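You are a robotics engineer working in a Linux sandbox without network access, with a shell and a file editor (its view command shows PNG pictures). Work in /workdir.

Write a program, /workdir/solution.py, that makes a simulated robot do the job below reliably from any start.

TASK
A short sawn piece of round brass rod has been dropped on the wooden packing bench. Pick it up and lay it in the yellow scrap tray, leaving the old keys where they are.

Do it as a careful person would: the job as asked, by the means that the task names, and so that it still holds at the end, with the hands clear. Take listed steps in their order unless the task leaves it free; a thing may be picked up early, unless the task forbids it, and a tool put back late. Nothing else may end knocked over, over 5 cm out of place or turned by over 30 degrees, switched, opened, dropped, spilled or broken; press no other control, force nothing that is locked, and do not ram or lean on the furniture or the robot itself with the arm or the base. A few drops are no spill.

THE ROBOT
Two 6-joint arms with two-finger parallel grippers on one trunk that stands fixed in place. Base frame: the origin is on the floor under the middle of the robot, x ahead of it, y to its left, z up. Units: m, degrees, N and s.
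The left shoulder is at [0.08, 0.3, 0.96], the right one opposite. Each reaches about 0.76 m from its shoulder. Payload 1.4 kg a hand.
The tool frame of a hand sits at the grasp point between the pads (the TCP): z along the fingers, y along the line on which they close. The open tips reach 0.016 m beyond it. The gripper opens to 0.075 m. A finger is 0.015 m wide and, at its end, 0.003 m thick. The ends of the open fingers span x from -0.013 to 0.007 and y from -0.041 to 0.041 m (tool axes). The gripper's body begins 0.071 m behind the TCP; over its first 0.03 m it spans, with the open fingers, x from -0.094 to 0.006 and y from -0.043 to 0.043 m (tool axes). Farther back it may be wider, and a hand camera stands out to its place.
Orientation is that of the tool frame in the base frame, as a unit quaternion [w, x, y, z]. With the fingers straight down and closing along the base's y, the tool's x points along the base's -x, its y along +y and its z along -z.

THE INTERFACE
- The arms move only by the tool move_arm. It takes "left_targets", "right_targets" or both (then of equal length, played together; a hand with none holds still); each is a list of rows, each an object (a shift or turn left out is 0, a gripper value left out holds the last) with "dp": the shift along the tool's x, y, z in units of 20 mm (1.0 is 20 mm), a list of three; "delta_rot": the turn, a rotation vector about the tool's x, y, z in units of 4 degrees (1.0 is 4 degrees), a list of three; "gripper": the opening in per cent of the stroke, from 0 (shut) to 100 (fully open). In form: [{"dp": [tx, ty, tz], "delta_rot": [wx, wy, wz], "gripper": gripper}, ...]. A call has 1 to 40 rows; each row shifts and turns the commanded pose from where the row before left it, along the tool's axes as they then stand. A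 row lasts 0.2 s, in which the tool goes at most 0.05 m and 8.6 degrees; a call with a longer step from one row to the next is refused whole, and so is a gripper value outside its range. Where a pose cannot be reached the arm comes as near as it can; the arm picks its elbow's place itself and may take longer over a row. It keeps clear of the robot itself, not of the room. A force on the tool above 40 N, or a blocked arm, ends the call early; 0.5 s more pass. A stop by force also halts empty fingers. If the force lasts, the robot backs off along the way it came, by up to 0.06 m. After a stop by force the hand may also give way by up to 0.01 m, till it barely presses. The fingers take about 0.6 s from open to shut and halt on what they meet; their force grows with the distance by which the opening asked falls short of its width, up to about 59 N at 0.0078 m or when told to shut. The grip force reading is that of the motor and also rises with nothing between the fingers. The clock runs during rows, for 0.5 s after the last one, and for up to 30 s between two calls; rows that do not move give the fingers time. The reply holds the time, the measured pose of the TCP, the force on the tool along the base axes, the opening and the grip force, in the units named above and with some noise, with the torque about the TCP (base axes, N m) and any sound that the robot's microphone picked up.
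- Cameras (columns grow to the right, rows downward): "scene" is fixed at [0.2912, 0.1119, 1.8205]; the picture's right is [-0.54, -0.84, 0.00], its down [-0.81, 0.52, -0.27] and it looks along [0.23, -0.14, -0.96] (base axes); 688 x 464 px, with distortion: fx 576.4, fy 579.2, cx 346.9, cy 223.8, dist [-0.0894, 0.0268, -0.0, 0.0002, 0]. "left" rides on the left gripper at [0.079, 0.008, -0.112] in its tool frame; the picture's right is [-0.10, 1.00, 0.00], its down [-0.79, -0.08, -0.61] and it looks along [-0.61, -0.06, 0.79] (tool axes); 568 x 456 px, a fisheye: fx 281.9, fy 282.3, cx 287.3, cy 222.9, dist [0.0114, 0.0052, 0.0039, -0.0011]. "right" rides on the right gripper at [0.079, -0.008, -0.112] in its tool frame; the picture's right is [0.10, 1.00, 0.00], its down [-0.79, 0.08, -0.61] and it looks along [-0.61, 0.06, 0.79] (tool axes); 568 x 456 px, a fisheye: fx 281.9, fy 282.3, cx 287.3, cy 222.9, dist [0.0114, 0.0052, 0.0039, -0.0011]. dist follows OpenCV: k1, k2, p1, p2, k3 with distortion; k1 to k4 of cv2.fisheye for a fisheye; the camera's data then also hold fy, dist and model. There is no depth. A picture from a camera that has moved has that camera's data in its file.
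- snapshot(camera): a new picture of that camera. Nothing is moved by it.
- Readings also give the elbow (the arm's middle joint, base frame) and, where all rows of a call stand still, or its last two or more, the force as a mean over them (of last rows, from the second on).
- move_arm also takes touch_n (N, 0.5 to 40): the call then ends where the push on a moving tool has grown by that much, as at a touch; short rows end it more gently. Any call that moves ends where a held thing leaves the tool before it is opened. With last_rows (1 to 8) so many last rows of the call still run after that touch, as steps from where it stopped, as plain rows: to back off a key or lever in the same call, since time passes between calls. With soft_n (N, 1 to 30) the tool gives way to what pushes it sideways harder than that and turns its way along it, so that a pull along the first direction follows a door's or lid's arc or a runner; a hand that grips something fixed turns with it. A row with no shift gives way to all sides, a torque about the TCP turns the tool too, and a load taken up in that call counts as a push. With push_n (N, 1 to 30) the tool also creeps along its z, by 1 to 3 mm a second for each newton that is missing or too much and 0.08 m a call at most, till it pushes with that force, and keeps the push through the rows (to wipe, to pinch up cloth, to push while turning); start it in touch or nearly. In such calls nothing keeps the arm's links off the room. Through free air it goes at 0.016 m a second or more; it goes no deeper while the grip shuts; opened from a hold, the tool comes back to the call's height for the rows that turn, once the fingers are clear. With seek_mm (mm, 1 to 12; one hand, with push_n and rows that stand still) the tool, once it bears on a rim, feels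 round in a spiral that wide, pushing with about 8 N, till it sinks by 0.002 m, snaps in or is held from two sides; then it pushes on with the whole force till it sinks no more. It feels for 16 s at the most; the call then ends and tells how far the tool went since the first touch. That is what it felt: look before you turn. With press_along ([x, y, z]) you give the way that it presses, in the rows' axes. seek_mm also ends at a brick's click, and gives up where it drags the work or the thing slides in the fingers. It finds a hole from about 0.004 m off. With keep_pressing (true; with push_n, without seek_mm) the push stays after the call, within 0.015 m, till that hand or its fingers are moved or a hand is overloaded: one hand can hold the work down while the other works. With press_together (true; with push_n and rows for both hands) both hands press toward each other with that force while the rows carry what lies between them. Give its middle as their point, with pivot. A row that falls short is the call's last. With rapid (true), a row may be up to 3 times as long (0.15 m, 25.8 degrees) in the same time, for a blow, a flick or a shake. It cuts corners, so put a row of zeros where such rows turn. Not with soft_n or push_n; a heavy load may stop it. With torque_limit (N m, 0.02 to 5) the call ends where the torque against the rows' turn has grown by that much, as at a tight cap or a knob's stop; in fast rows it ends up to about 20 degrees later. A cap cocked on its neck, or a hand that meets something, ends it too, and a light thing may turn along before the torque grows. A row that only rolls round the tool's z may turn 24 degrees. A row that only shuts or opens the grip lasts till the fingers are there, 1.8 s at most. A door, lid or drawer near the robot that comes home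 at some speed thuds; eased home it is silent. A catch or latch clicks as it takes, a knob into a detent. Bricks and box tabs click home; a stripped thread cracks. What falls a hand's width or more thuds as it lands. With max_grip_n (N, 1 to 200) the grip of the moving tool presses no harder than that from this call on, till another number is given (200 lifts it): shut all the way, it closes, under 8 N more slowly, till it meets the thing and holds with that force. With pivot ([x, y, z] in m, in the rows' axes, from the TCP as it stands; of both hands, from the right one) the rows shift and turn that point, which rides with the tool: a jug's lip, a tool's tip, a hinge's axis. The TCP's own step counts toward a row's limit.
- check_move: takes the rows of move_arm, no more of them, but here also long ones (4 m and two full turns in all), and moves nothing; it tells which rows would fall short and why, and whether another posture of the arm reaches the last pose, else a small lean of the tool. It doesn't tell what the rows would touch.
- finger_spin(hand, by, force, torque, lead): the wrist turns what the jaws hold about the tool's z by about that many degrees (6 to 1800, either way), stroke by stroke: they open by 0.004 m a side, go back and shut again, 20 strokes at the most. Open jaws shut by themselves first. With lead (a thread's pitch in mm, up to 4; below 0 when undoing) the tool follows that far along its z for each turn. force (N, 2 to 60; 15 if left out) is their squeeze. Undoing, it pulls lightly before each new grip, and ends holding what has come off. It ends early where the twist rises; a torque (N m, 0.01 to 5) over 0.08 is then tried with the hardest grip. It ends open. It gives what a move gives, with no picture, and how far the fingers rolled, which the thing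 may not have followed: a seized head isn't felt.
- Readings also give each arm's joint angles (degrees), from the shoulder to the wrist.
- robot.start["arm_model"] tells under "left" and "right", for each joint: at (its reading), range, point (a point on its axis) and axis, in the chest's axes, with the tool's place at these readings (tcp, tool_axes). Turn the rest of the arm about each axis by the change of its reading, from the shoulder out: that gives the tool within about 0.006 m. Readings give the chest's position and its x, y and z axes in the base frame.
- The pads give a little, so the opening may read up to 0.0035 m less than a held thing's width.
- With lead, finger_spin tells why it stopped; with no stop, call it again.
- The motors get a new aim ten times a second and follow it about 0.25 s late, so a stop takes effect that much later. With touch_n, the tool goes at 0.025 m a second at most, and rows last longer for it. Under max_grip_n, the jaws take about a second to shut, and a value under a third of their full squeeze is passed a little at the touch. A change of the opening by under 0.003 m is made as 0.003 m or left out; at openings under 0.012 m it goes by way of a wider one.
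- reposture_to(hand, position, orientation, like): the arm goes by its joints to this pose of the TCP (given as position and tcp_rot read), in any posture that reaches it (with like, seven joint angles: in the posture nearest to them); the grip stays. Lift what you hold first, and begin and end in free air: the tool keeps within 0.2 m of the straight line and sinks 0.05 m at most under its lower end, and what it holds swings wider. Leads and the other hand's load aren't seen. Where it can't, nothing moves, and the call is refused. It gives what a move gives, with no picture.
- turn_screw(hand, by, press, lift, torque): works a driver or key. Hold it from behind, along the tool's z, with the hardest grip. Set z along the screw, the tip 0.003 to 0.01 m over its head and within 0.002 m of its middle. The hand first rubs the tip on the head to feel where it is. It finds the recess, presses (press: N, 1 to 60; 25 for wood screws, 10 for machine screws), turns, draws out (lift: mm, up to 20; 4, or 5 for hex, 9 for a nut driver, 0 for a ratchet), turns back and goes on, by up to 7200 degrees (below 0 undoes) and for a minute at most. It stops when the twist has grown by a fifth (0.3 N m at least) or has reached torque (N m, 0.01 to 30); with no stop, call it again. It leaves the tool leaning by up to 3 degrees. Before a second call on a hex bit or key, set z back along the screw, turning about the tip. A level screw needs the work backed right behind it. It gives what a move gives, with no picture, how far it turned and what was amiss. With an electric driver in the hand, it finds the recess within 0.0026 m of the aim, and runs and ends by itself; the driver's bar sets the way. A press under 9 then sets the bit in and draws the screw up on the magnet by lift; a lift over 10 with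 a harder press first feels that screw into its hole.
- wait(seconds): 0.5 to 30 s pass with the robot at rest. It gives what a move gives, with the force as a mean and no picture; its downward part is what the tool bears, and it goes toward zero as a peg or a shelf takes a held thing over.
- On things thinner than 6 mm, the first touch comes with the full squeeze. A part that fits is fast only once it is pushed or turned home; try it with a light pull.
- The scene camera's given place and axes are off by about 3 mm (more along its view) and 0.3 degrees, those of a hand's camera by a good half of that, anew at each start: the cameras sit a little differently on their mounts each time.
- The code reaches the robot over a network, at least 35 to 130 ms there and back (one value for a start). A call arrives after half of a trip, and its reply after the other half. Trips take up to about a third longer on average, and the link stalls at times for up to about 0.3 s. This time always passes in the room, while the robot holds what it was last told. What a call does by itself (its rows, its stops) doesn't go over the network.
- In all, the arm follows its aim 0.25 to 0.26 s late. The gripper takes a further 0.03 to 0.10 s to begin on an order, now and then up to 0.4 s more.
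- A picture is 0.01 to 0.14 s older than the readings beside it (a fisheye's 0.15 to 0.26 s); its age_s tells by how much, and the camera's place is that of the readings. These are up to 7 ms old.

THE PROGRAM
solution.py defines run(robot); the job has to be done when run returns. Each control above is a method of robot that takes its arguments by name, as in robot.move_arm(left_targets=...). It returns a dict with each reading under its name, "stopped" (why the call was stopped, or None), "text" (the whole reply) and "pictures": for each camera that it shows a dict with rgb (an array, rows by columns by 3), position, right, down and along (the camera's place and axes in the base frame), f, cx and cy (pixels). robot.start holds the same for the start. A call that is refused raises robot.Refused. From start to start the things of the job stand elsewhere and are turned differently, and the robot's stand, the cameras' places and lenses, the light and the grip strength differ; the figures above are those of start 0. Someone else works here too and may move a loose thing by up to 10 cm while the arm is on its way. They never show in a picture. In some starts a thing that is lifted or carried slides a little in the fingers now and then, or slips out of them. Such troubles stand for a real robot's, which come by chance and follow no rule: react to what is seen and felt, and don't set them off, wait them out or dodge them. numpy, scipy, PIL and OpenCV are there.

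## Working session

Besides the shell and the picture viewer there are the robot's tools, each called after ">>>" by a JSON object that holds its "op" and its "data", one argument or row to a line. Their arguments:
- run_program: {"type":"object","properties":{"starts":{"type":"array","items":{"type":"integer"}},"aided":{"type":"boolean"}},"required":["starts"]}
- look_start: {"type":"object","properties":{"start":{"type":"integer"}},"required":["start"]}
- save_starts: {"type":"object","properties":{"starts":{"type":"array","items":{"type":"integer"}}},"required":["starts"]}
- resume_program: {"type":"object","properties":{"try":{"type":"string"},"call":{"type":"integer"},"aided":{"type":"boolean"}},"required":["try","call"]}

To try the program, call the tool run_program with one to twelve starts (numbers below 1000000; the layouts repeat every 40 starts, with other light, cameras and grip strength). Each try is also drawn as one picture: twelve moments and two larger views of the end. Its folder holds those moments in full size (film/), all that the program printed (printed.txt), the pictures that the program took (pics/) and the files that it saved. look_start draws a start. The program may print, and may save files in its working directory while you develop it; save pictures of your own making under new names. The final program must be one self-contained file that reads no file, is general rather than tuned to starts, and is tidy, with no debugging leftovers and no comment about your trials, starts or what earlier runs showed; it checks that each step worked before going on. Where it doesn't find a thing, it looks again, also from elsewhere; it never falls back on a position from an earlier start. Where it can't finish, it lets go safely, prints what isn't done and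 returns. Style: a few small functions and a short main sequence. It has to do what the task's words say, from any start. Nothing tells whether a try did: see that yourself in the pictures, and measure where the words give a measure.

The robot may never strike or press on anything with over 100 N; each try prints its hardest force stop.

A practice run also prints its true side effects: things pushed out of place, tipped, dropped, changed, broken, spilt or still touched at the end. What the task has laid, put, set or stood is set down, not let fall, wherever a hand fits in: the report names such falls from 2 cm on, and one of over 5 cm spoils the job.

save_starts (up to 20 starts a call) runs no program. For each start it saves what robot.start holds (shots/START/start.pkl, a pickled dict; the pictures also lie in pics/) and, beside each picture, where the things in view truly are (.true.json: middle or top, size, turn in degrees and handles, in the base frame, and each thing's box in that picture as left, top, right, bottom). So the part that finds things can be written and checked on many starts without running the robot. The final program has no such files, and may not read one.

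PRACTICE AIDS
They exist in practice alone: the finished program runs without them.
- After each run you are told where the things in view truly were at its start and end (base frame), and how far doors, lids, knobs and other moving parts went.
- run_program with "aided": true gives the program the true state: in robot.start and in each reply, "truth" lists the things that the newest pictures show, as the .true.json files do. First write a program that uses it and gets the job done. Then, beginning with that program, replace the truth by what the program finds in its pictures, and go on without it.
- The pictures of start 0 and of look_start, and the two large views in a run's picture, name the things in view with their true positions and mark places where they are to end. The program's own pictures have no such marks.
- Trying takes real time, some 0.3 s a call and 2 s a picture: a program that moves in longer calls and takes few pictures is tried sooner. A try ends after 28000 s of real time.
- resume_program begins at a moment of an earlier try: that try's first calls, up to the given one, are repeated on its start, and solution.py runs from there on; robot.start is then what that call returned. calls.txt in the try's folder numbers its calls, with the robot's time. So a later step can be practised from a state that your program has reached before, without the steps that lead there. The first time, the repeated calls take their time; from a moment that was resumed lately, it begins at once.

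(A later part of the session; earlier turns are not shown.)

>>> {"op": "run_program", "data": {
  "starts": [1487,1507,1520,1522,1529,1537,1538,1542,1549,1554],
  "aided": true
}}

```text
start 1487: the program ran to its end; ended at 95 s after 54 calls; force stops 0; side effects: none; picture: runs/039_start1487/film.png
truly, at the start (base frame, m): plug follower middle [0.701, 0.157, 0.886], turned 156.0 degrees; brass scrap tray top [0.62, -0.082, 0.883], turned -42.0 degrees; shop rag middle [0.652, -0.451, 0.881], its own corners [[0.5, -0.335, 0.881], [0.533, -0.593, 0.881], [0.794, -0.563, 0.881], [0.762, -0.306, 0.883]], 100% lying open; brass scrap tray middle [0.62, -0.082, 0.895], turned -42.0 degrees; polishing cloth middle [0.6, 0.551, 0.881], its own corners [[0.448, 0.627, 0.881], [0.449, 0.623, 0.883], [0.749, 0.623, 0.883], [0.749, 0.624, 0.881]], 52% lying open; old key middle [0.77, -0.249, 0.881], turned -76.0 degrees; old key middle [0.82, -0.229, 0.881], turned -65.0 degrees; old key middle [0.83, 0.331, 0.881], turned -100.0 degrees
truly, at the end (base frame, m): plug follower middle [0.601, -0.093, 0.889], turned 141.0 degrees; brass scrap tray top [0.605, -0.097, 0.883], turned -38.0 degrees; brass scrap tray middle [0.605, -0.097, 0.895], turned -38.0 degrees; shop rag middle [0.652, -0.451, 0.881], its own corners [[0.5, -0.335, 0.881], [0.533, -0.593, 0.881], [0.794, -0.563, 0.881], [0.762, -0.306, 0.883]], 100% lying open; polishing cloth middle [0.6, 0.551, 0.881], its own corners [[0.448, 0.627, 0.881], [0.449, 0.623, 0.883], [0.749, 0.623, 0.883], [0.749, 0.624, 0.881]], 52% lying open
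Setback: STAGED gap 0.01 twist 0 -> (0.0251, np.float64(0.886)).
Done: the rod lies in the yellow tray.

start 1507: the program ran to its end; ended at 106 s after 55 calls; force stops 0; side effects: none; picture: runs/039_start1507/film.png
truly, at the start (base frame, m): plug follower middle [0.669, -0.015, 0.886], turned -136.0 degrees; brass scrap tray top [0.546, -0.133, 0.883], turned 92.0 degrees; brass scrap tray middle [0.546, -0.133, 0.895], turned 92.0 degrees; polishing cloth middle [0.6, 0.501, 0.881], its own corners [[0.448, 0.577, 0.881], [0.449, 0.573, 0.883], [0.749, 0.573, 0.883], [0.749, 0.574, 0.881]], 52% lying open; shop rag middle [0.652, -0.501, 0.881], its own corners [[0.5, -0.385, 0.881], [0.533, -0.643, 0.881], [0.794, -0.613, 0.881], [0.762, -0.356, 0.883]], 100% lying open; old key middle [0.77, -0.299, 0.881], turned -76.0 degrees; old key middle [0.82, -0.279, 0.881], turned -65.0 degrees
truly, at the end (base frame, m): plug follower middle [0.557, -0.13, 0.889], turned -92.0 degrees; brass scrap tray top [0.546, -0.137, 0.883], turned 94.0 degrees; brass scrap tray middle [0.546, -0.137, 0.895], turned 94.0 degrees; polishing cloth middle [0.6, 0.501, 0.881], its own corners [[0.448, 0.577, 0.881], [0.449, 0.573, 0.883], [0.749, 0.573, 0.883], [0.749, 0.574, 0.881]], 52% lying open; shop rag middle [0.652, -0.501, 0.881], its own corners [[0.5, -0.385, 0.881], [0.533, -0.643, 0.881], [0.794, -0.613, 0.881], [0.762, -0.356, 0.883]], 100% lying open
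Setback: STAGED gap 0.01 twist 0 -> (0.0217, np.float64(0.886)).
Done: the rod lies in the yellow tray.

start 1520: the program ran to its end; ended at 139 s after 76 calls; force stops 0; side effects: none; picture: runs/039_start1520/film.png
truly, at the start (base frame, m): plug follower middle [0.733, 0.085, 0.886], turned -45.0 degrees; brass scrap tray top [0.583, -0.079, 0.883], turned 109.0 degrees; brass scrap tray middle [0.583, -0.079, 0.895], turned 109.0 degrees; shop rag middle [0.652, -0.451, 0.881], its own corners [[0.5, -0.335, 0.881], [0.533, -0.593, 0.881], [0.794, -0.563, 0.881], [0.762, -0.306, 0.883]], 100% lying open; polishing cloth middle [0.6, 0.551, 0.881], its own corners [[0.448, 0.627, 0.881], [0.449, 0.623, 0.883], [0.749, 0.623, 0.883], [0.749, 0.624, 0.881]], 52% lying open; old key middle [0.77, -0.249, 0.881], turned -76.0 degrees; old key middle [0.82, -0.229, 0.881], turned -65.0 degrees
truly, at the end (base frame, m): plug follower middle [0.59, -0.071, 0.889], turned 68.0 degrees; brass scrap tray top [0.589, -0.094, 0.883], turned 109.0 degrees; brass scrap tray middle [0.589, -0.094, 0.895], turned 109.0 degrees; shop rag middle [0.652, -0.451, 0.881], its own corners [[0.5, -0.335, 0.881], [0.533, -0.593, 0.881], [0.794, -0.563, 0.881], [0.762, -0.306, 0.883]], 100% lying open; polishing cloth middle [0.6, 0.551, 0.881], its own corners [[0.448, 0.627, 0.881], [0.449, 0.623, 0.883], [0.749, 0.623, 0.883], [0.749, 0.624, 0.881]], 52% lying open
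Setback: STAGED gap 0.011 twist 0 -> (0.0075, np.float64(0.886)).
Done: the rod lies in the yellow tray.

start 1522: the program ran to its end; ended at 119 s after 67 calls; force stops 0; side effects: none; picture: runs/039_start1522/film.png
truly, at the start (base frame, m): plug follower middle [0.59, 0.301, 0.886], turned -145.0 degrees; brass scrap tray top [0.519, -0.092, 0.883], turned -109.0 degrees; brass scrap tray middle [0.519, -0.092, 0.895], turned -109.0 degrees; shop rag middle [0.652, -0.401, 0.881], its own corners [[0.5, -0.285, 0.881], [0.533, -0.543, 0.881], [0.794, -0.513, 0.881], [0.762, -0.256, 0.883]], 100% lying open; polishing cloth middle [0.6, 0.601, 0.881], its own corners [[0.448, 0.677, 0.881], [0.449, 0.673, 0.883], [0.749, 0.673, 0.883], [0.749, 0.674, 0.881]], 52% lying open; old key middle [0.77, -0.199, 0.881], turned -76.0 degrees; old key middle [0.795, 0.381, 0.881], turned -100.0 degrees; old key middle [0.82, -0.179, 0.881], turned -65.0 degrees
truly, at the end (base frame, m): plug follower middle [0.534, -0.094, 0.889], turned 83.0 degrees; brass scrap tray top [0.518, -0.093, 0.883], turned -109.0 degrees; brass scrap tray middle [0.518, -0.093, 0.895], turned -109.0 degrees; shop rag middle [0.652, -0.401, 0.881], its own corners [[0.5, -0.285, 0.881], [0.533, -0.543, 0.881], [0.794, -0.513, 0.881], [0.762, -0.256, 0.883]], 100% lying open; polishing cloth middle [0.6, 0.601, 0.881], its own corners [[0.448, 0.677, 0.881], [0.449, 0.673, 0.883], [0.749, 0.673, 0.883], [0.749, 0.674, 0.881]], 52% lying open
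Setback: the rod is no longer where it was.
Setback: a move of the left arm ended early (stopped in row 6 (left hand): the held thing left the tool; the commanded pose is now the measured one).
Setback: STAGED gap 0.012 twist 40 -> (0.0588, np.float64(0.886)).
Done: the rod lies in the yellow tray.

start 1529: the program ran to its end; ended at 78 s after 39 calls; force stops 0; side effects: none; picture: runs/039_start1529/film.png
truly, at the start (base frame, m): plug follower middle [0.67, 0.088, 0.886], turned 70.0 degrees; brass scrap tray top [0.543, -0.031, 0.883], turned -134.0 degrees; shop rag middle [0.652, -0.451, 0.881], its own corners [[0.5, -0.335, 0.881], [0.533, -0.593, 0.881], [0.794, -0.563, 0.881], [0.762, -0.306, 0.883]], 100% lying open; brass scrap tray middle [0.543, -0.031, 0.895], turned -134.0 degrees; polishing cloth middle [0.6, 0.551, 0.881], its own corners [[0.448, 0.627, 0.881], [0.449, 0.623, 0.883], [0.749, 0.623, 0.883], [0.749, 0.624, 0.881]], 52% lying open; old key middle [0.77, 0.29, 0.881], turned -100.0 degrees; old key middle [0.77, -0.249, 0.881], turned -76.0 degrees; old key middle [0.82, 0.31, 0.881], turned -108.0 degrees; old key middle [0.82, -0.229, 0.881], turned -65.0 degrees
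truly, at the end (base frame, m): plug follower middle [0.573, -0.03, 0.889], turned -124.0 degrees; brass scrap tray top [0.54, -0.029, 0.883], turned -133.0 degrees; brass scrap tray middle [0.54, -0.029, 0.895], turned -133.0 degrees; shop rag middle [0.652, -0.451, 0.881], its own corners [[0.5, -0.335, 0.881], [0.533, -0.593, 0.881], [0.794, -0.563, 0.881], [0.762, -0.306, 0.883]], 100% lying open; polishing cloth middle [0.6, 0.551, 0.881], its own corners [[0.448, 0.627, 0.881], [0.449, 0.623, 0.883], [0.749, 0.623, 0.883], [0.749, 0.624, 0.881]], 52% lying open
Done: the rod lies in the yellow tray.

start 1537: the program ran to its end; ended at 132 s after 73 calls; force stops 0; side effects: none; picture: runs/039_start1537/film.png
truly, at the start (base frame, m): plug follower middle [0.693, 0.179, 0.886], turned 101.0 degrees; brass scrap tray top [0.578, -0.006, 0.883], turned -38.0 degrees; shop rag middle [0.652, -0.451, 0.881], its own corners [[0.5, -0.335, 0.881], [0.533, -0.593, 0.881], [0.794, -0.563, 0.881], [0.762, -0.306, 0.883]], 100% lying open; polishing cloth middle [0.6, 0.551, 0.881], its own corners [[0.448, 0.627, 0.881], [0.449, 0.623, 0.883], [0.749, 0.623, 0.883], [0.749, 0.624, 0.881]], 52% lying open; old key middle [0.738, 0.331, 0.881], turned -100.0 degrees; brass scrap tray middle [0.578, -0.006, 0.895], turned -38.0 degrees; old key middle [0.77, -0.249, 0.881], turned -76.0 degrees; old key middle [0.788, 0.351, 0.881], turned -108.0 degrees; old key middle [0.82, -0.229, 0.881], turned -65.0 degrees
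truly, at the end (base frame, m): plug follower middle [0.585, -0.027, 0.889], turned 157.0 degrees; brass scrap tray top [0.57, -0.044, 0.883], turned -37.0 degrees; brass scrap tray middle [0.57, -0.044, 0.895], turned -37.0 degrees; shop rag middle [0.652, -0.451, 0.881], its own corners [[0.5, -0.335, 0.881], [0.533, -0.593, 0.881], [0.794, -0.563, 0.881], [0.762, -0.306, 0.883]], 100% lying open; polishing cloth middle [0.6, 0.551, 0.881], its own corners [[0.448, 0.627, 0.881], [0.449, 0.623, 0.883], [0.749, 0.623, 0.883], [0.749, 0.624, 0.881]], 52% lying open; old key middle [0.738, 0.331, 0.881], turned -100.0 degrees
Setback: the rod is no longer where it was.
Setback: a move of the left arm ended early (stopped in row 9 (left hand): the held thing left the tool; the commanded pose is now the measured one).
Setback: STAGED gap 0.009 twist 0 -> (0.0126, np.float64(0.886)).
Done: the rod lies in the yellow tray.

start 1538: the program ran to its end; ended at 181 s after 93 calls; force stops 0; side effects: sort gold was pushed out of place; picture: runs/039_start1538/film.png
truly, at the start (base frame, m): plug follower middle [0.654, 0.113, 0.886], turned -159.0 degrees; brass scrap tray top [0.651, -0.093, 0.883], turned 116.0 degrees; shop rag middle [0.652, -0.451, 0.881], its own corners [[0.5, -0.335, 0.881], [0.533, -0.593, 0.881], [0.794, -0.563, 0.881], [0.762, -0.306, 0.883]], 100% lying open; polishing cloth middle [0.6, 0.551, 0.881], its own corners [[0.448, 0.627, 0.881], [0.449, 0.623, 0.883], [0.749, 0.623, 0.883], [0.749, 0.624, 0.881]], 52% lying open; brass scrap tray middle [0.651, -0.093, 0.895], turned 116.0 degrees; old key middle [0.77, -0.249, 0.881], turned -76.0 degrees; old key middle [0.82, -0.229, 0.881], turned -65.0 degrees
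truly, at the end (base frame, m): plug follower middle [0.575, -0.026, 0.889], turned 123.0 degrees; brass scrap tray top [0.571, -0.023, 0.883], turned 122.0 degrees; shop rag middle [0.652, -0.451, 0.881], its own corners [[0.5, -0.335, 0.881], [0.533, -0.593, 0.881], [0.794, -0.563, 0.881], [0.762, -0.306, 0.883]], 100% lying open; brass scrap tray middle [0.571, -0.023, 0.895], turned 122.0 degrees; polishing cloth middle [0.6, 0.551, 0.881], its own corners [[0.448, 0.627, 0.881], [0.449, 0.623, 0.883], [0.749, 0.623, 0.883], [0.749, 0.624, 0.881]], 52% lying open
Setback: the left hand missed the rod or caught something else with it.
Setback: STAGED gap 0.01 twist 0 -> (0.0163, np.float64(0.886)).
Done: the rod lies in the yellow tray.

start 1542: the program ran to its end; ended at 123 s after 66 calls; force stops 0; side effects: none; picture: runs/039_start1542/film.png
truly, at the start (base frame, m): plug follower middle [0.494, 0.076, 0.886], turned -69.0 degrees; brass scrap tray top [0.567, -0.063, 0.883], turned 78.0 degrees; brass scrap tray middle [0.567, -0.063, 0.895], turned 78.0 degrees; shop rag middle [0.652, -0.451, 0.881], its own corners [[0.5, -0.335, 0.881], [0.533, -0.593, 0.881], [0.794, -0.563, 0.881], [0.762, -0.306, 0.883]], 100% lying open; polishing cloth middle [0.6, 0.551, 0.881], its own corners [[0.448, 0.627, 0.881], [0.449, 0.623, 0.883], [0.749, 0.623, 0.883], [0.749, 0.624, 0.881]], 52% lying open; old key middle [0.77, -0.249, 0.881], turned -76.0 degrees; old key middle [0.77, 0.252, 0.881], turned -100.0 degrees; old key middle [0.82, 0.272, 0.881], turned -108.0 degrees; old key middle [0.82, -0.229, 0.881], turned -65.0 degrees
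truly, at the end (base frame, m): plug follower middle [0.597, -0.089, 0.889], turned -103.0 degrees; brass scrap tray top [0.564, -0.086, 0.883], turned 78.0 degrees; brass scrap tray middle [0.564, -0.086, 0.895], turned 78.0 degrees; shop rag middle [0.652, -0.451, 0.881], its own corners [[0.5, -0.335, 0.881], [0.533, -0.593, 0.881], [0.794, -0.563, 0.881], [0.762, -0.306, 0.883]], 100% lying open; polishing cloth middle [0.6, 0.551, 0.881], its own corners [[0.448, 0.627, 0.881], [0.449, 0.623, 0.883], [0.749, 0.623, 0.883], [0.749, 0.624, 0.881]], 52% lying open
Setback: the right hand missed the rod or caught something else with it.
Setback: STAGED gap 0.009 twist 0 -> (0.0075, np.float64(0.886)).
Done: the rod lies in the yellow tray.

start 1549: the program ran to its end; ended at 285 s after 175 calls; force stops 0; side effects: plug follower on the floor; picture: runs/039_start1549/film.png
truly, at the start (base frame, m): plug follower middle [0.69, 0.045, 0.886], turned 32.0 degrees; brass scrap tray top [0.589, -0.117, 0.883], turned -162.0 degrees; brass scrap tray middle [0.589, -0.117, 0.895], turned -162.0 degrees; polishing cloth middle [0.65, 0.501, 0.881], its own corners [[0.498, 0.577, 0.881], [0.499, 0.573, 0.883], [0.799, 0.573, 0.883], [0.799, 0.574, 0.881]], 52% lying open; shop rag middle [0.702, -0.501, 0.881], its own corners [[0.55, -0.385, 0.881], [0.583, -0.643, 0.881], [0.844, -0.613, 0.881], [0.812, -0.356, 0.883]], 100% lying open; old key middle [0.777, 0.281, 0.881], turned -100.0 degrees; old key middle [0.82, -0.299, 0.881], turned -76.0 degrees; old key middle [0.827, 0.301, 0.881], turned -108.0 degrees
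truly, at the end (base frame, m): plug follower middle [0.501, 0.18, 0.006], turned -55.0 degrees; brass scrap tray top [0.595, -0.135, 0.883], turned -161.0 degrees; brass scrap tray middle [0.595, -0.135, 0.895], turned -161.0 degrees; polishing cloth middle [0.65, 0.501, 0.881], its own corners [[0.498, 0.577, 0.881], [0.499, 0.573, 0.883], [0.799, 0.573, 0.883], [0.799, 0.574, 0.881]], 52% lying open; shop rag middle [0.702, -0.501, 0.881], its own corners [[0.55, -0.385, 0.881], [0.583, -0.643, 0.881], [0.844, -0.613, 0.881], [0.812, -0.356, 0.883]], 100% lying open
Setback: a move of the right arm ended early (stopped in row 11 (right hand): the held thing left the tool; the commanded pose is now the measured one).
Setback: the rod is no longer where it was.
Setback: the right hand missed the rod or caught something else with it.
Giving up: the rod is no longer to be seen.
Not done: the rod has not been seen lying in the yellow tray.

start 1554: the program ran to its end; ended at 104 s after 61 calls; force stops 0; side effects: none; picture: runs/039_start1554/film.png
truly, at the start (base frame, m): plug follower middle [0.571, 0.271, 0.886], turned 128.0 degrees; brass scrap tray top [0.587, 0.035, 0.883], turned 145.0 degrees; shop rag middle [0.652, -0.401, 0.881], its own corners [[0.5, -0.285, 0.881], [0.533, -0.543, 0.881], [0.794, -0.513, 0.881], [0.762, -0.256, 0.883]], 100% lying open; brass scrap tray middle [0.587, 0.035, 0.895], turned 145.0 degrees; polishing cloth middle [0.6, 0.601, 0.881], its own corners [[0.448, 0.677, 0.881], [0.449, 0.673, 0.883], [0.749, 0.673, 0.883], [0.749, 0.674, 0.881]], 52% lying open; old key middle [0.77, -0.199, 0.881], turned -76.0 degrees; old key middle [0.82, -0.179, 0.881], turned -65.0 degrees; old key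 middle [0.836, 0.381, 0.881], turned -100.0 degrees
truly, at the end (base frame, m): plug follower middle [0.588, 0.035, 0.889], turned 146.0 degrees; brass scrap tray top [0.593, 0.036, 0.883], turned 146.0 degrees; shop rag middle [0.652, -0.401, 0.881], its own corners [[0.5, -0.285, 0.881], [0.533, -0.543, 0.881], [0.794, -0.513, 0.881], [0.762, -0.256, 0.883]], 100% lying open; brass scrap tray middle [0.593, 0.036, 0.895], turned 146.0 degrees; polishing cloth middle [0.6, 0.601, 0.881], its own corners [[0.448, 0.677, 0.881], [0.449, 0.673, 0.883], [0.749, 0.673, 0.883], [0.749, 0.674, 0.881]], 52% lying open
Setback: STAGED gap 0.01 twist 0 -> (0.0366, np.float64(0.886)).
Setback: the left hand missed the rod or caught something else with it.
Done: the rod lies in the yellow tray.
```

```bash
cd /workdir && echo == 1538; sed -n '/STAGED/,$p' runs/039_start1538/log.txt | awk '!/travel\./ || /TRAY/' | cut -c1-200 | head -60
```

```text
== 1538
Setback: STAGED gap 0.01 twist 0 -> (0.0163, np.float64(0.886)).
      snap 6 scene  ROD [0.688, -0.02, 0.886] y116.0 t91
   survey Thing(xy=array([ 0.6926, -0.0252]), heading=115, score=np.float32(0.09717665)) Thing(xy=array([ 0.652, -0.102]), heading=120, score=0)
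   nudge right 9.55530583015345 [  0.6262  -0.1087   0.9053  33.493   30.     -30.    ] [-0.0303 -0.0175  0.      0.      0.      0.    ]
  79.6 r nudge_tray.0.9   [0.6288, -0.1084, 0.9099] e[3. 0. 5.] F[8. 4. 3.] w0.0000 g43  ROD [0.688, -0.02, 0.886] y116.0 t91 TRAY [0.652, -0.094] y119.0
  81.2 r nudge_tray.1.7   [0.6018, -0.1227, 0.9095] e[6. 4. 4.] F[8. 6. 1.] w0.0000 g44  ROD [0.688, -0.02, 0.886] y116.0 t91 TRAY [0.627, -0.107] y117.0
  82.7 r nudge_tray.0.5   [0.61, -0.1178, 0.9098] e[-1. -0.  5.] F[-11.  -6.  -2.] w0.0000 g43  ROD [0.688, -0.02, 0.886] y116.0 t91
      snap 7 scene  ROD [0.688, -0.02, 0.886] y116.0 t91
   survey Thing(xy=array([ 0.6922, -0.0249]), heading=115, score=np.float32(0.082157105)) Thing(xy=array([ 0.632, -0.114]), heading=117, score=0)
   draw left 5.8241860508660075 [   0.6937   -0.0197    0.9012 -142.2008    0.       59.    ] [-0.0735  0.0948  0.      0.      0.      0.    ] 1
      snap 8 left  ROD [0.688, -0.02, 0.886] y116.0 t91
   sideways [-0.0004 -0.      0.      0.      0.      0.    ] 0.1482073 [   0.685    -0.0264    0.9012 -142.2008    0.       59.    ]
      snap 9 scene  ROD [0.688, -0.02, 0.886] y116.0 t91
 101.6 l sink.0.8         [0.6853, -0.0278, 0.9329] e[ 0. -1. 12.] F[ 4. -2.  2.] w0.0000 g41  ROD [0.688, -0.02, 0.886] y116.0 t91
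 102.6 l sink.0.7         [0.6861, -0.0277, 0.9229] e[ 1. -1. 12.] F[-1.  1.  0.] w0.0000 g40  ROD [0.688, -0.02, 0.886] y116.0 t91
 103.7 l sink.0.8         [0.6855, -0.0284, 0.9128] e[ 0. -2. 12.] F[ 5. -3.  3.] w0.0000 g40  ROD [0.688, -0.02, 0.886] y116.0 t91
 104.7 l sink.1.9         [0.6882, -0.0289, 0.9118] e[ 3. -3. 21.] F[0. 0. 3.] w0.0000 g41  ROD [0.688, -0.02, 0.886] y116.0 t91
 108.3 l draw_nearer.3.9  [0.6198, 0.0611, 0.9118] e[ 8. -7. 21.] F[ 4. -3.  0.] w0.0000 g40  ROD [0.688, -0.02, 0.886] y116.0 t91 TRAY [0.566, -0.02] y122.0
 109.8 l travel.1.0       [0.6098, 0.0669, 0.9711] e[-2. -2. -9.] F[-2. -0. -4.] w0.0000 g40  ROD [0.688, -0.02, 0.886] y116.0 t91 TRAY [0.565, -0.019] y123.0
      snap 10 scene  ROD [0.688, -0.02, 0.886] y116.0 t91
   survey Thing(xy=array([ 0.6922, -0.0248]), heading=115, score=np.float32(0.072994895)) Thing(xy=array([ 0.57 , -0.026]), heading=123, score=0)
   draw left 9.33630379500158 [  0.6838  -0.0022   0.9012  42.8101   0.     -59.    ] [-0.0815  0.088   0.      0.      0.      0.    ] 2
      snap 11 left  ROD [0.688, -0.02, 0.886] y116.0 t91
   sideways [0.0002 0.0008 0.     0.     0.     0.    ] 0.106966555 [  0.6757  -0.0097   0.9012  42.8101   0.     -59.    ]
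      snap 12 scene  ROD [0.688, -0.02, 0.886] y116.0 t91
 128.3 l sink.0.4         [0.6764, -0.0076, 0.9309] e[ 1.  2. 10.] F[-9.  3.  0.] w0.0000 g40  ROD [0.688, -0.02, 0.886] y116.0 t91
 129.4 l sink.0.6         [0.6768, -0.0075, 0.9219] e[ 1.  2. 13.] F[-8.  3.  2.] w0.0000 g40  ROD [0.688, -0.02, 0.886] y116.0 t91
 130.4 l sink.0.6         [0.6769, -0.0083, 0.9116] e[ 1.  1. 12.] F[ 8. -2.  1.] w0.0000 g41  ROD [0.688, -0.02, 0.886] y116.0 t91
 131.4 l sink.0.8         [0.6774, -0.0084, 0.9033] e[ 2.  1. 14.] F[2. 0. 3.] w0.0000 g41  ROD [0.688, -0.02, 0.886] y116.0 t90
 132.5 l sink.1.7         [0.6794, -0.009, 0.9027] e[ 4.  1. 21.] F[1. 1. 3.] w0.0000 g41  ROD [0.688, -0.02, 0.886] y116.0 t90
 136.3 l draw_nearer.3.8  [0.6026, 0.0714, 0.9009] e[ 8. -7. 20.] F[ 6. -3.  2.] w0.0000 g40  ROD [0.616, 0.055, 0.886] y116.0 t90
      snap 13 scene  ROD [0.615, 0.055, 0.886] y117.0 t90
   survey Thing(xy=array([0.618 , 0.0504]), heading=115, score=np.float32(0.11207995)) Thing(xy=array([ 0.57 , -0.026]), heading=123, score=0)
   grip left 14.2 [  0.6092   0.0793   0.8982 -74.0995  40.      12.    ] 0.02 0.03
      snap 14 left  ROD [0.615, 0.055, 0.886] y117.0 t90
   sideways [-0.0018 -0.0005  0.      0.      0.      0.    ] 0.09903985 [  0.6092   0.0793   0.9013 -74.0995  40.      12.    ]
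      snap 15 scene  ROD [0.615, 0.055, 0.886] y117.0 t90
 153.1 l pick_up.0.7      [0.6074, 0.08, 0.9454] e[-0.  1. -1.] F[11. -3.  3.] w0.0299 g0  ROD [0.615, 0.055, 0.886] y117.0 t90
 154.3 l sink.1.3         [0.6072, 0.0799, 0.9136] e[-0.  1. -8.] F[ 6. -2.  0.] w0.0299 g0  ROD [0.615, 0.055, 0.886] y117.0 t90
 155.9 l sink.0.4         [0.6072, 0.0794, 0.9003] e[-0.  1.  9.] F[2. 0. 4.] w0.0303 g1  ROD [0.615, 0.055, 0.886] y117.0 t90
 157.0 l sink.0.7         [0.6066, 0.0781, 0.8995] e[-1. -1. 21.] F[7. 0. 8.] w0.0303 g1  ROD [0.615, 0.055, 0.886] y117.0 t90
 159.6 l shut.2.0         [0.6112, 0.0768, 0.8981] e[ 4. -2. 21.] F[0. 0. 4.] w0.0116 g39  ROD [0.621, 0.055, 0.886] y108.0 t91
 162.4 l lift.0.9         [0.6081, 0.087, 0.9566] e[-2. -1. -1.] F[-2.  1. -1.] w0.0116 g39  ROD [0.615, 0.063, 0.943] y107.0 t89
   lay 0.5311944324978818 [  0.5542  -0.0017   0.8968 -57.      40.       0.    ] felt -5.731002480180436e-05 rod [ 0.5651 -0.0184] Thing(xy=array([ 0.57 , -0.026]), heading=123, score=0)
 164.6 l hover.1.3        [0.555, 0.0004, 0.9474] e[ 1.  2. -9.] F[10. -4.  1.] w0.0116 g39  ROD [0.568, -0.02, 0.932] y124.0 t77
 165.4 l hover.1.9        [0.5533, 0.0004, 0.9247] e[ -1.   2. -12.] F[ 6. -3.  1.] w0.0116 g39  ROD [0.566, -0.019, 0.909] y124.0 t77
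      snap 16 scene  ROD [0.566, -0.019, 0.909] y124.0 t77
   tray Thing(xy=array([ 0.57 , -0.028]), heading=123, score=0) 0.16038573396205902
 168.6 l sink.1.5         [0.5528, 0.0009, 0.9071] e[ -1.   3. -10.] F[10. -4.  1.] w0.0116 g40  ROD [0.566, -0.019, 0.892] y124.0 t77
 170.2 l sink.3.2         [0.564, -0.0061, 0.9022] e[10. -4. 17.] F[ 6. -4.  5.] w0.0116 g40  ROD [0.578, -0.026, 0.89] y124.0 t83 TRAY [0.569, -0.022] y122.0
 171.0 l sink.4.0         [0.5659, -0.0075, 0.9017] e[12. -6. 21.] F[ 6. -3.  5.] w0.0116 g39  ROD [0.58, -0.028, 0.89] y124.0 t84 TRAY [0.571, -0.023] y122.0
   height 0.005001085667092342
 172.0 l let_go.2.5       [0.5613, -0.0054, 0.9025] e[ 7. -4.  7.] F[-3.  1. -1.] w0.0116 g39  ROD [0.575, -0.026, 0.89] y124.0 t85
 173.3 l let_go.1.3       [0.5575, -0.0025, 0.9004] e[ 3. -1.  5.] F[-5.  2. -1.] w0.0286 g0  ROD [0.575, -0.026, 0.889] y123.0 t90
 175.7 l lift.0.6         [0.5548, -0.0007, 0.9584] e[ 1.  1. -2.] F[-2.  0. -0.] w0.0286 g0  ROD [0.575, -0.026, 0.889] y123.0 t90
      snap 17 scene  ROD [0.575, -0.026, 0.889] y123.0 t90
   survey Thing(xy=array([ 0.5765, -0.0252]), heading=120, score=np.float32(0.092752375)) Thing(xy=array([ 0.576, -0.03 ]), heading=123, score=0)
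Done: the rod lies in the yellow tray.
```

```bash
cd /workdir && awk '!/travel\./ || /TRAY/' runs/039_start1549/log.txt | cut -c1-200 | head -100
```

```text
   1.4 l travel.1.0       [0.3945, 0.3008, 0.9758] e[-2.  1. -4.] F[-2.  0. -3.] w0.0749 g0  ROD [0.69, 0.045, 0.886] y32.0 t0 TRAY [0.589, -0.117] y-162.0
      snap 0 scene  ROD [0.69, 0.045, 0.886] y32.0 t0
   survey Thing(xy=array([0.6888, 0.0457]), heading=30, score=np.float32(0.13986462)) Thing(xy=array([ 0.588, -0.12 ]), heading=18, score=0)
   draw left 0.26023650315668234 [  0.7052   0.039    0.9033  67.979    0.     -50.    ] [-0.1096  0.0443  0.      0.      0.      0.    ] 0
      snap 1 left  ROD [0.69, 0.045, 0.886] y32.0 t0
   sideways [ 0.0017 -0.0046  0.      0.      0.      0.    ] 0.17508672 [  0.7052   0.039    0.9033  67.979    0.     -50.    ]
      snap 2 scene  ROD [0.69, 0.045, 0.886] y32.0 t0
  18.7 l sink.0.6         [0.7052, 0.041, 0.9275] e[-0.  2.  4.] F[-8.  4. -0.] w0.0000 g39  ROD [0.69, 0.045, 0.886] y32.0 t0
  19.9 l sink.0.4         [0.7057, 0.0406, 0.9089] e[0. 2. 3.] F[ 2. -0.  1.] w0.0000 g40  ROD [0.69, 0.045, 0.886] y32.0 t0
  21.1 l sink.0.6         [0.7069, 0.0401, 0.8975] e[ 2.  1. 11.] F[1. 1. 2.] w0.0000 g40  ROD [0.69, 0.045, 0.886] y32.0 t0
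  22.1 l sink.2.2         [0.7101, 0.039, 0.895] e[ 5. -0. 20.] F[ 4. -1.  2.] w0.0000 g39  ROD [0.693, 0.044, 0.886] y32.0 t0
  23.1 l sink.2.3         [0.7101, 0.0387, 0.8943] e[ 5. -0. 21.] F[-9.  4.  3.] w0.0000 g39  ROD [0.693, 0.044, 0.886] y32.0 t0
  26.7 l draw_nearer.4.5  [0.6102, 0.0773, 0.8935] e[15. -6. 20.] F[ 8. -3.  1.] w0.0000 g39  ROD [0.591, 0.08, 0.886] y33.0 t0
      snap 3 scene  ROD [0.578, 0.084, 0.886] y32.0 t0
   survey Thing(xy=array([0.577 , 0.0842]), heading=35, score=np.float32(0.15646912)) Thing(xy=array([ 0.588, -0.12 ]), heading=18, score=0)
   grip right 2.4 [ 0.5602  0.0743  0.8973 31.6149 40.      4.    ] 0.01 0.07
      snap 4 right  ROD [0.578, 0.084, 0.886] y32.0 t0
   sideways [-0.0026  0.0034  0.      0.      0.      0.    ] 0.16101274 [ 0.5602  0.0743  0.8997 31.6149 40.      4.    ]
      snap 5 scene  ROD [0.578, 0.084, 0.886] y32.0 t0
  45.4 r pick_up.0.3      [0.545, 0.0657, 0.9496] e[-1. -3.  5.] F[-6. -5. -2.] w0.0700 g0  ROD [0.578, 0.084, 0.886] y32.0 t0
  46.6 r sink.0.4         [0.5536, 0.073, 0.9267] e[-0. -2.  7.] F[-1. -1.  1.] w0.0700 g0  ROD [0.578, 0.084, 0.886] y32.0 t0
  47.9 r sink.0.6         [0.5586, 0.0767, 0.9138] e[ 1. -1.  9.] F[-7. -7.  1.] w0.0700 g0  ROD [0.578, 0.084, 0.886] y32.0 t0
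  48.9 r sink.0.8         [0.5607, 0.0773, 0.9047] e[ 3. -0. 13.] F[4. 4. 5.] w0.0700 g0  ROD [0.578, 0.084, 0.886] y32.0 t0
  49.9 r sink.1.3         [0.5608, 0.0771, 0.9042] e[ 3. -1. 22.] F[5. 5. 8.] w0.0700 g0  ROD [0.578, 0.084, 0.886] y32.0 t0
  52.6 r shut.2.5         [0.5651, 0.079, 0.9018] e[ 7.  1. 21.] F[-6. -4.  1.] w0.0112 g56  ROD [0.583, 0.084, 0.887] y28.0 t4
  55.9 r lift.0.6         [0.5443, 0.0594, 0.9594] e[-1.  3. -2.] F[ 0. -1.  1.] w0.0000 g43 stopped in row 11 (right hand): the held thing left the tool; the commanded pose is now the measured one RO
Setback: a move of the right arm ended early (stopped in row 11 (right hand): the held thing left the tool; the commanded pose is now the measured one).
      snap 6 scene  ROD [0.501, 0.18, 0.006] y-55.0 t179
   survey None Thing(xy=array([ 0.588, -0.12 ]), heading=18, score=0)
      snap 7 scene  ROD [0.501, 0.18, 0.006] y-55.0 t179
   survey None Thing(xy=array([ 0.588, -0.12 ]), heading=18, score=0)
      snap 8 left  ROD [0.501, 0.18, 0.006] y-55.0 t179
   survey None Thing(xy=array([ 0.588, -0.12 ]), heading=18, score=0)
      snap 9 scene  ROD [0.501, 0.18, 0.006] y-55.0 t179
   survey None Thing(xy=array([ 0.588, -0.12 ]), heading=18, score=0)
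      snap 10 left  ROD [0.501, 0.18, 0.006] y-55.0 t179
   survey None Thing(xy=array([ 0.588, -0.12 ]), heading=18, score=0)
      snap 11 scene  ROD [0.501, 0.18, 0.006] y-55.0 t179
   survey None Thing(xy=array([ 0.588, -0.12 ]), heading=18, score=0)
      snap 12 left  ROD [0.501, 0.18, 0.006] y-55.0 t179
   survey None Thing(xy=array([ 0.588, -0.12 ]), heading=18, score=0)
      snap 13 scene  ROD [0.501, 0.18, 0.006] y-55.0 t179
   survey None Thing(xy=array([ 0.588, -0.12 ]), heading=18, score=0)
      snap 14 right  ROD [0.501, 0.18, 0.006] y-55.0 t179
   survey None Thing(xy=array([ 0.588, -0.12 ]), heading=18, score=0)
      snap 15 scene  ROD [0.501, 0.18, 0.006] y-55.0 t179
   survey None Thing(xy=array([ 0.588, -0.12 ]), heading=18, score=0)
      snap 16 right  ROD [0.501, 0.18, 0.006] y-55.0 t179
   survey None Thing(xy=array([ 0.588, -0.12 ]), heading=18, score=0)
      snap 17 scene  ROD [0.501, 0.18, 0.006] y-55.0 t179
   survey None Thing(xy=array([ 0.588, -0.12 ]), heading=18, score=0)
      snap 18 right  ROD [0.501, 0.18, 0.006] y-55.0 t179
   survey Thing(xy=array([ 0.3943, -0.0317]), heading=95, score=np.float32(0.057457965)) Thing(xy=array([ 0.588, -0.12 ]), heading=18, score=0)
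   grip right 7.1 [ 0.3948 -0.0382  0.8974 93.7503 30.      0.    ] 0 0.07
      snap 19 right  ROD [0.501, 0.18, 0.006] y-55.0 t179
   sideways None 0.045 [ 0.3948 -0.0382  0.8974 93.7503 30.      0.    ]
      snap 20 scene  ROD [0.501, 0.18, 0.006] y-55.0 t179
Setback: the rod is no longer where it was.
      snap 21 scene  ROD [0.501, 0.18, 0.006] y-55.0 t179
   survey None Thing(xy=array([ 0.588, -0.12 ]), heading=18, score=0)
      snap 22 scene  ROD [0.501, 0.18, 0.006] y-55.0 t179
   survey None Thing(xy=array([ 0.588, -0.12 ]), heading=18, score=0)
      snap 23 left  ROD [0.501, 0.18, 0.006] y-55.0 t179
   survey None Thing(xy=array([ 0.588, -0.12 ]), heading=18, score=0)
      snap 24 scene  ROD [0.501, 0.18, 0.006] y-55.0 t179
   survey None Thing(xy=array([ 0.588, -0.12 ]), heading=18, score=0)
      snap 25 left  ROD [0.501, 0.18, 0.006] y-55.0 t179
   survey None Thing(xy=array([ 0.588, -0.12 ]), heading=18, score=0)
      snap 26 scene  ROD [0.501, 0.18, 0.006] y-55.0 t179
   survey None Thing(xy=array([ 0.588, -0.12 ]), heading=18, score=0)
      snap 27 left  ROD [0.501, 0.18, 0.006] y-55.0 t179
   survey None Thing(xy=array([ 0.588, -0.12 ]), heading=18, score=0)
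      snap 28 scene  ROD [0.501, 0.18, 0.006] y-55.0 t179
   survey None Thing(xy=array([ 0.588, -0.12 ]), heading=18, score=0)
      snap 29 right  ROD [0.501, 0.18, 0.006] y-55.0 t179
   survey None Thing(xy=array([ 0.588, -0.12 ]), heading=18, score=0)
      snap 30 scene  ROD [0.501, 0.18, 0.006] y-55.0 t179
   survey None Thing(xy=array([ 0.588, -0.12 ]), heading=18, score=0)
      snap 31 right  ROD [0.501, 0.18, 0.006] y-55.0 t179
   survey None Thing(xy=array([ 0.588, -0.12 ]), heading=18, score=0)
      snap 32 scene  ROD [0.501, 0.18, 0.006] y-55.0 t179
   survey None Thing(xy=array([ 0.588, -0.12 ]), heading=18, score=0)
      snap 33 right  ROD [0.501, 0.18, 0.006] y-55.0 t179
   survey None Thing(xy=array([ 0.588, -0.12 ]), heading=18, score=0)
   nudge right 5.762349108390356 [  0.5909  -0.1543   0.905   18.8247  30.     -15.    ] [ 0.0108 -0.0333  0.      0.      0.      0.    ]
 166.0 r nudge_tray.0.5   [0.5919, -0.1555, 0.9032] e[ 1. -1. -2.] F[7. 2. 1.] w0.0000 g43  ROD [0.501, 0.18, 0.006] y-55.0 t179 TRAY [0.589, -0.117] y-161.0
 167.6 r nudge_tray.0.4   [0.6018, -0.1838, 0.9029] e[ 0.  4. -2.] F[5. 2. 1.] w0.0000 g43  ROD [0.501, 0.18, 0.006] y-55.0 t179 TRAY [0.595, -0.136] y-161.0
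 168.8 r nudge_tray.0.5   [0.5987, -0.1726, 0.9029] e[ 2. -2. -2.] F[2. 0. 1.] w0.0000 g43  ROD [0.501, 0.18, 0.006] y-55.0 t179 TRAY [0.595, -0.135] y-161.0
      snap 34 scene  ROD [0.501, 0.18, 0.006] y-55.0 t179
   survey None Thing(xy=array([ 0.594, -0.138]), heading=21, score=0)
      snap 35 scene  ROD [0.501, 0.18, 0.006] y-55.0 t179
   survey None Thing(xy=array([ 0.594, -0.138]), heading=21, score=0)
      snap 36 left  ROD [0.501, 0.18, 0.006] y-55.0 t179
   survey None Thing(xy=array([ 0.594, -0.138]), heading=21, score=0)
      snap 37 scene  ROD [0.501, 0.18, 0.006] y-55.0 t179
   survey None Thing(xy=array([ 0.594, -0.138]), heading=21, score=0)
      snap 38 left  ROD [0.501, 0.18, 0.006] y-55.0 t179
   survey None Thing(xy=array([ 0.594, -0.138]), heading=21, score=0)
      snap 39 scene  ROD [0.501, 0.18, 0.006] y-55.0 t179
   survey None Thing(xy=array([ 0.594, -0.138]), heading=21, score=0)
```

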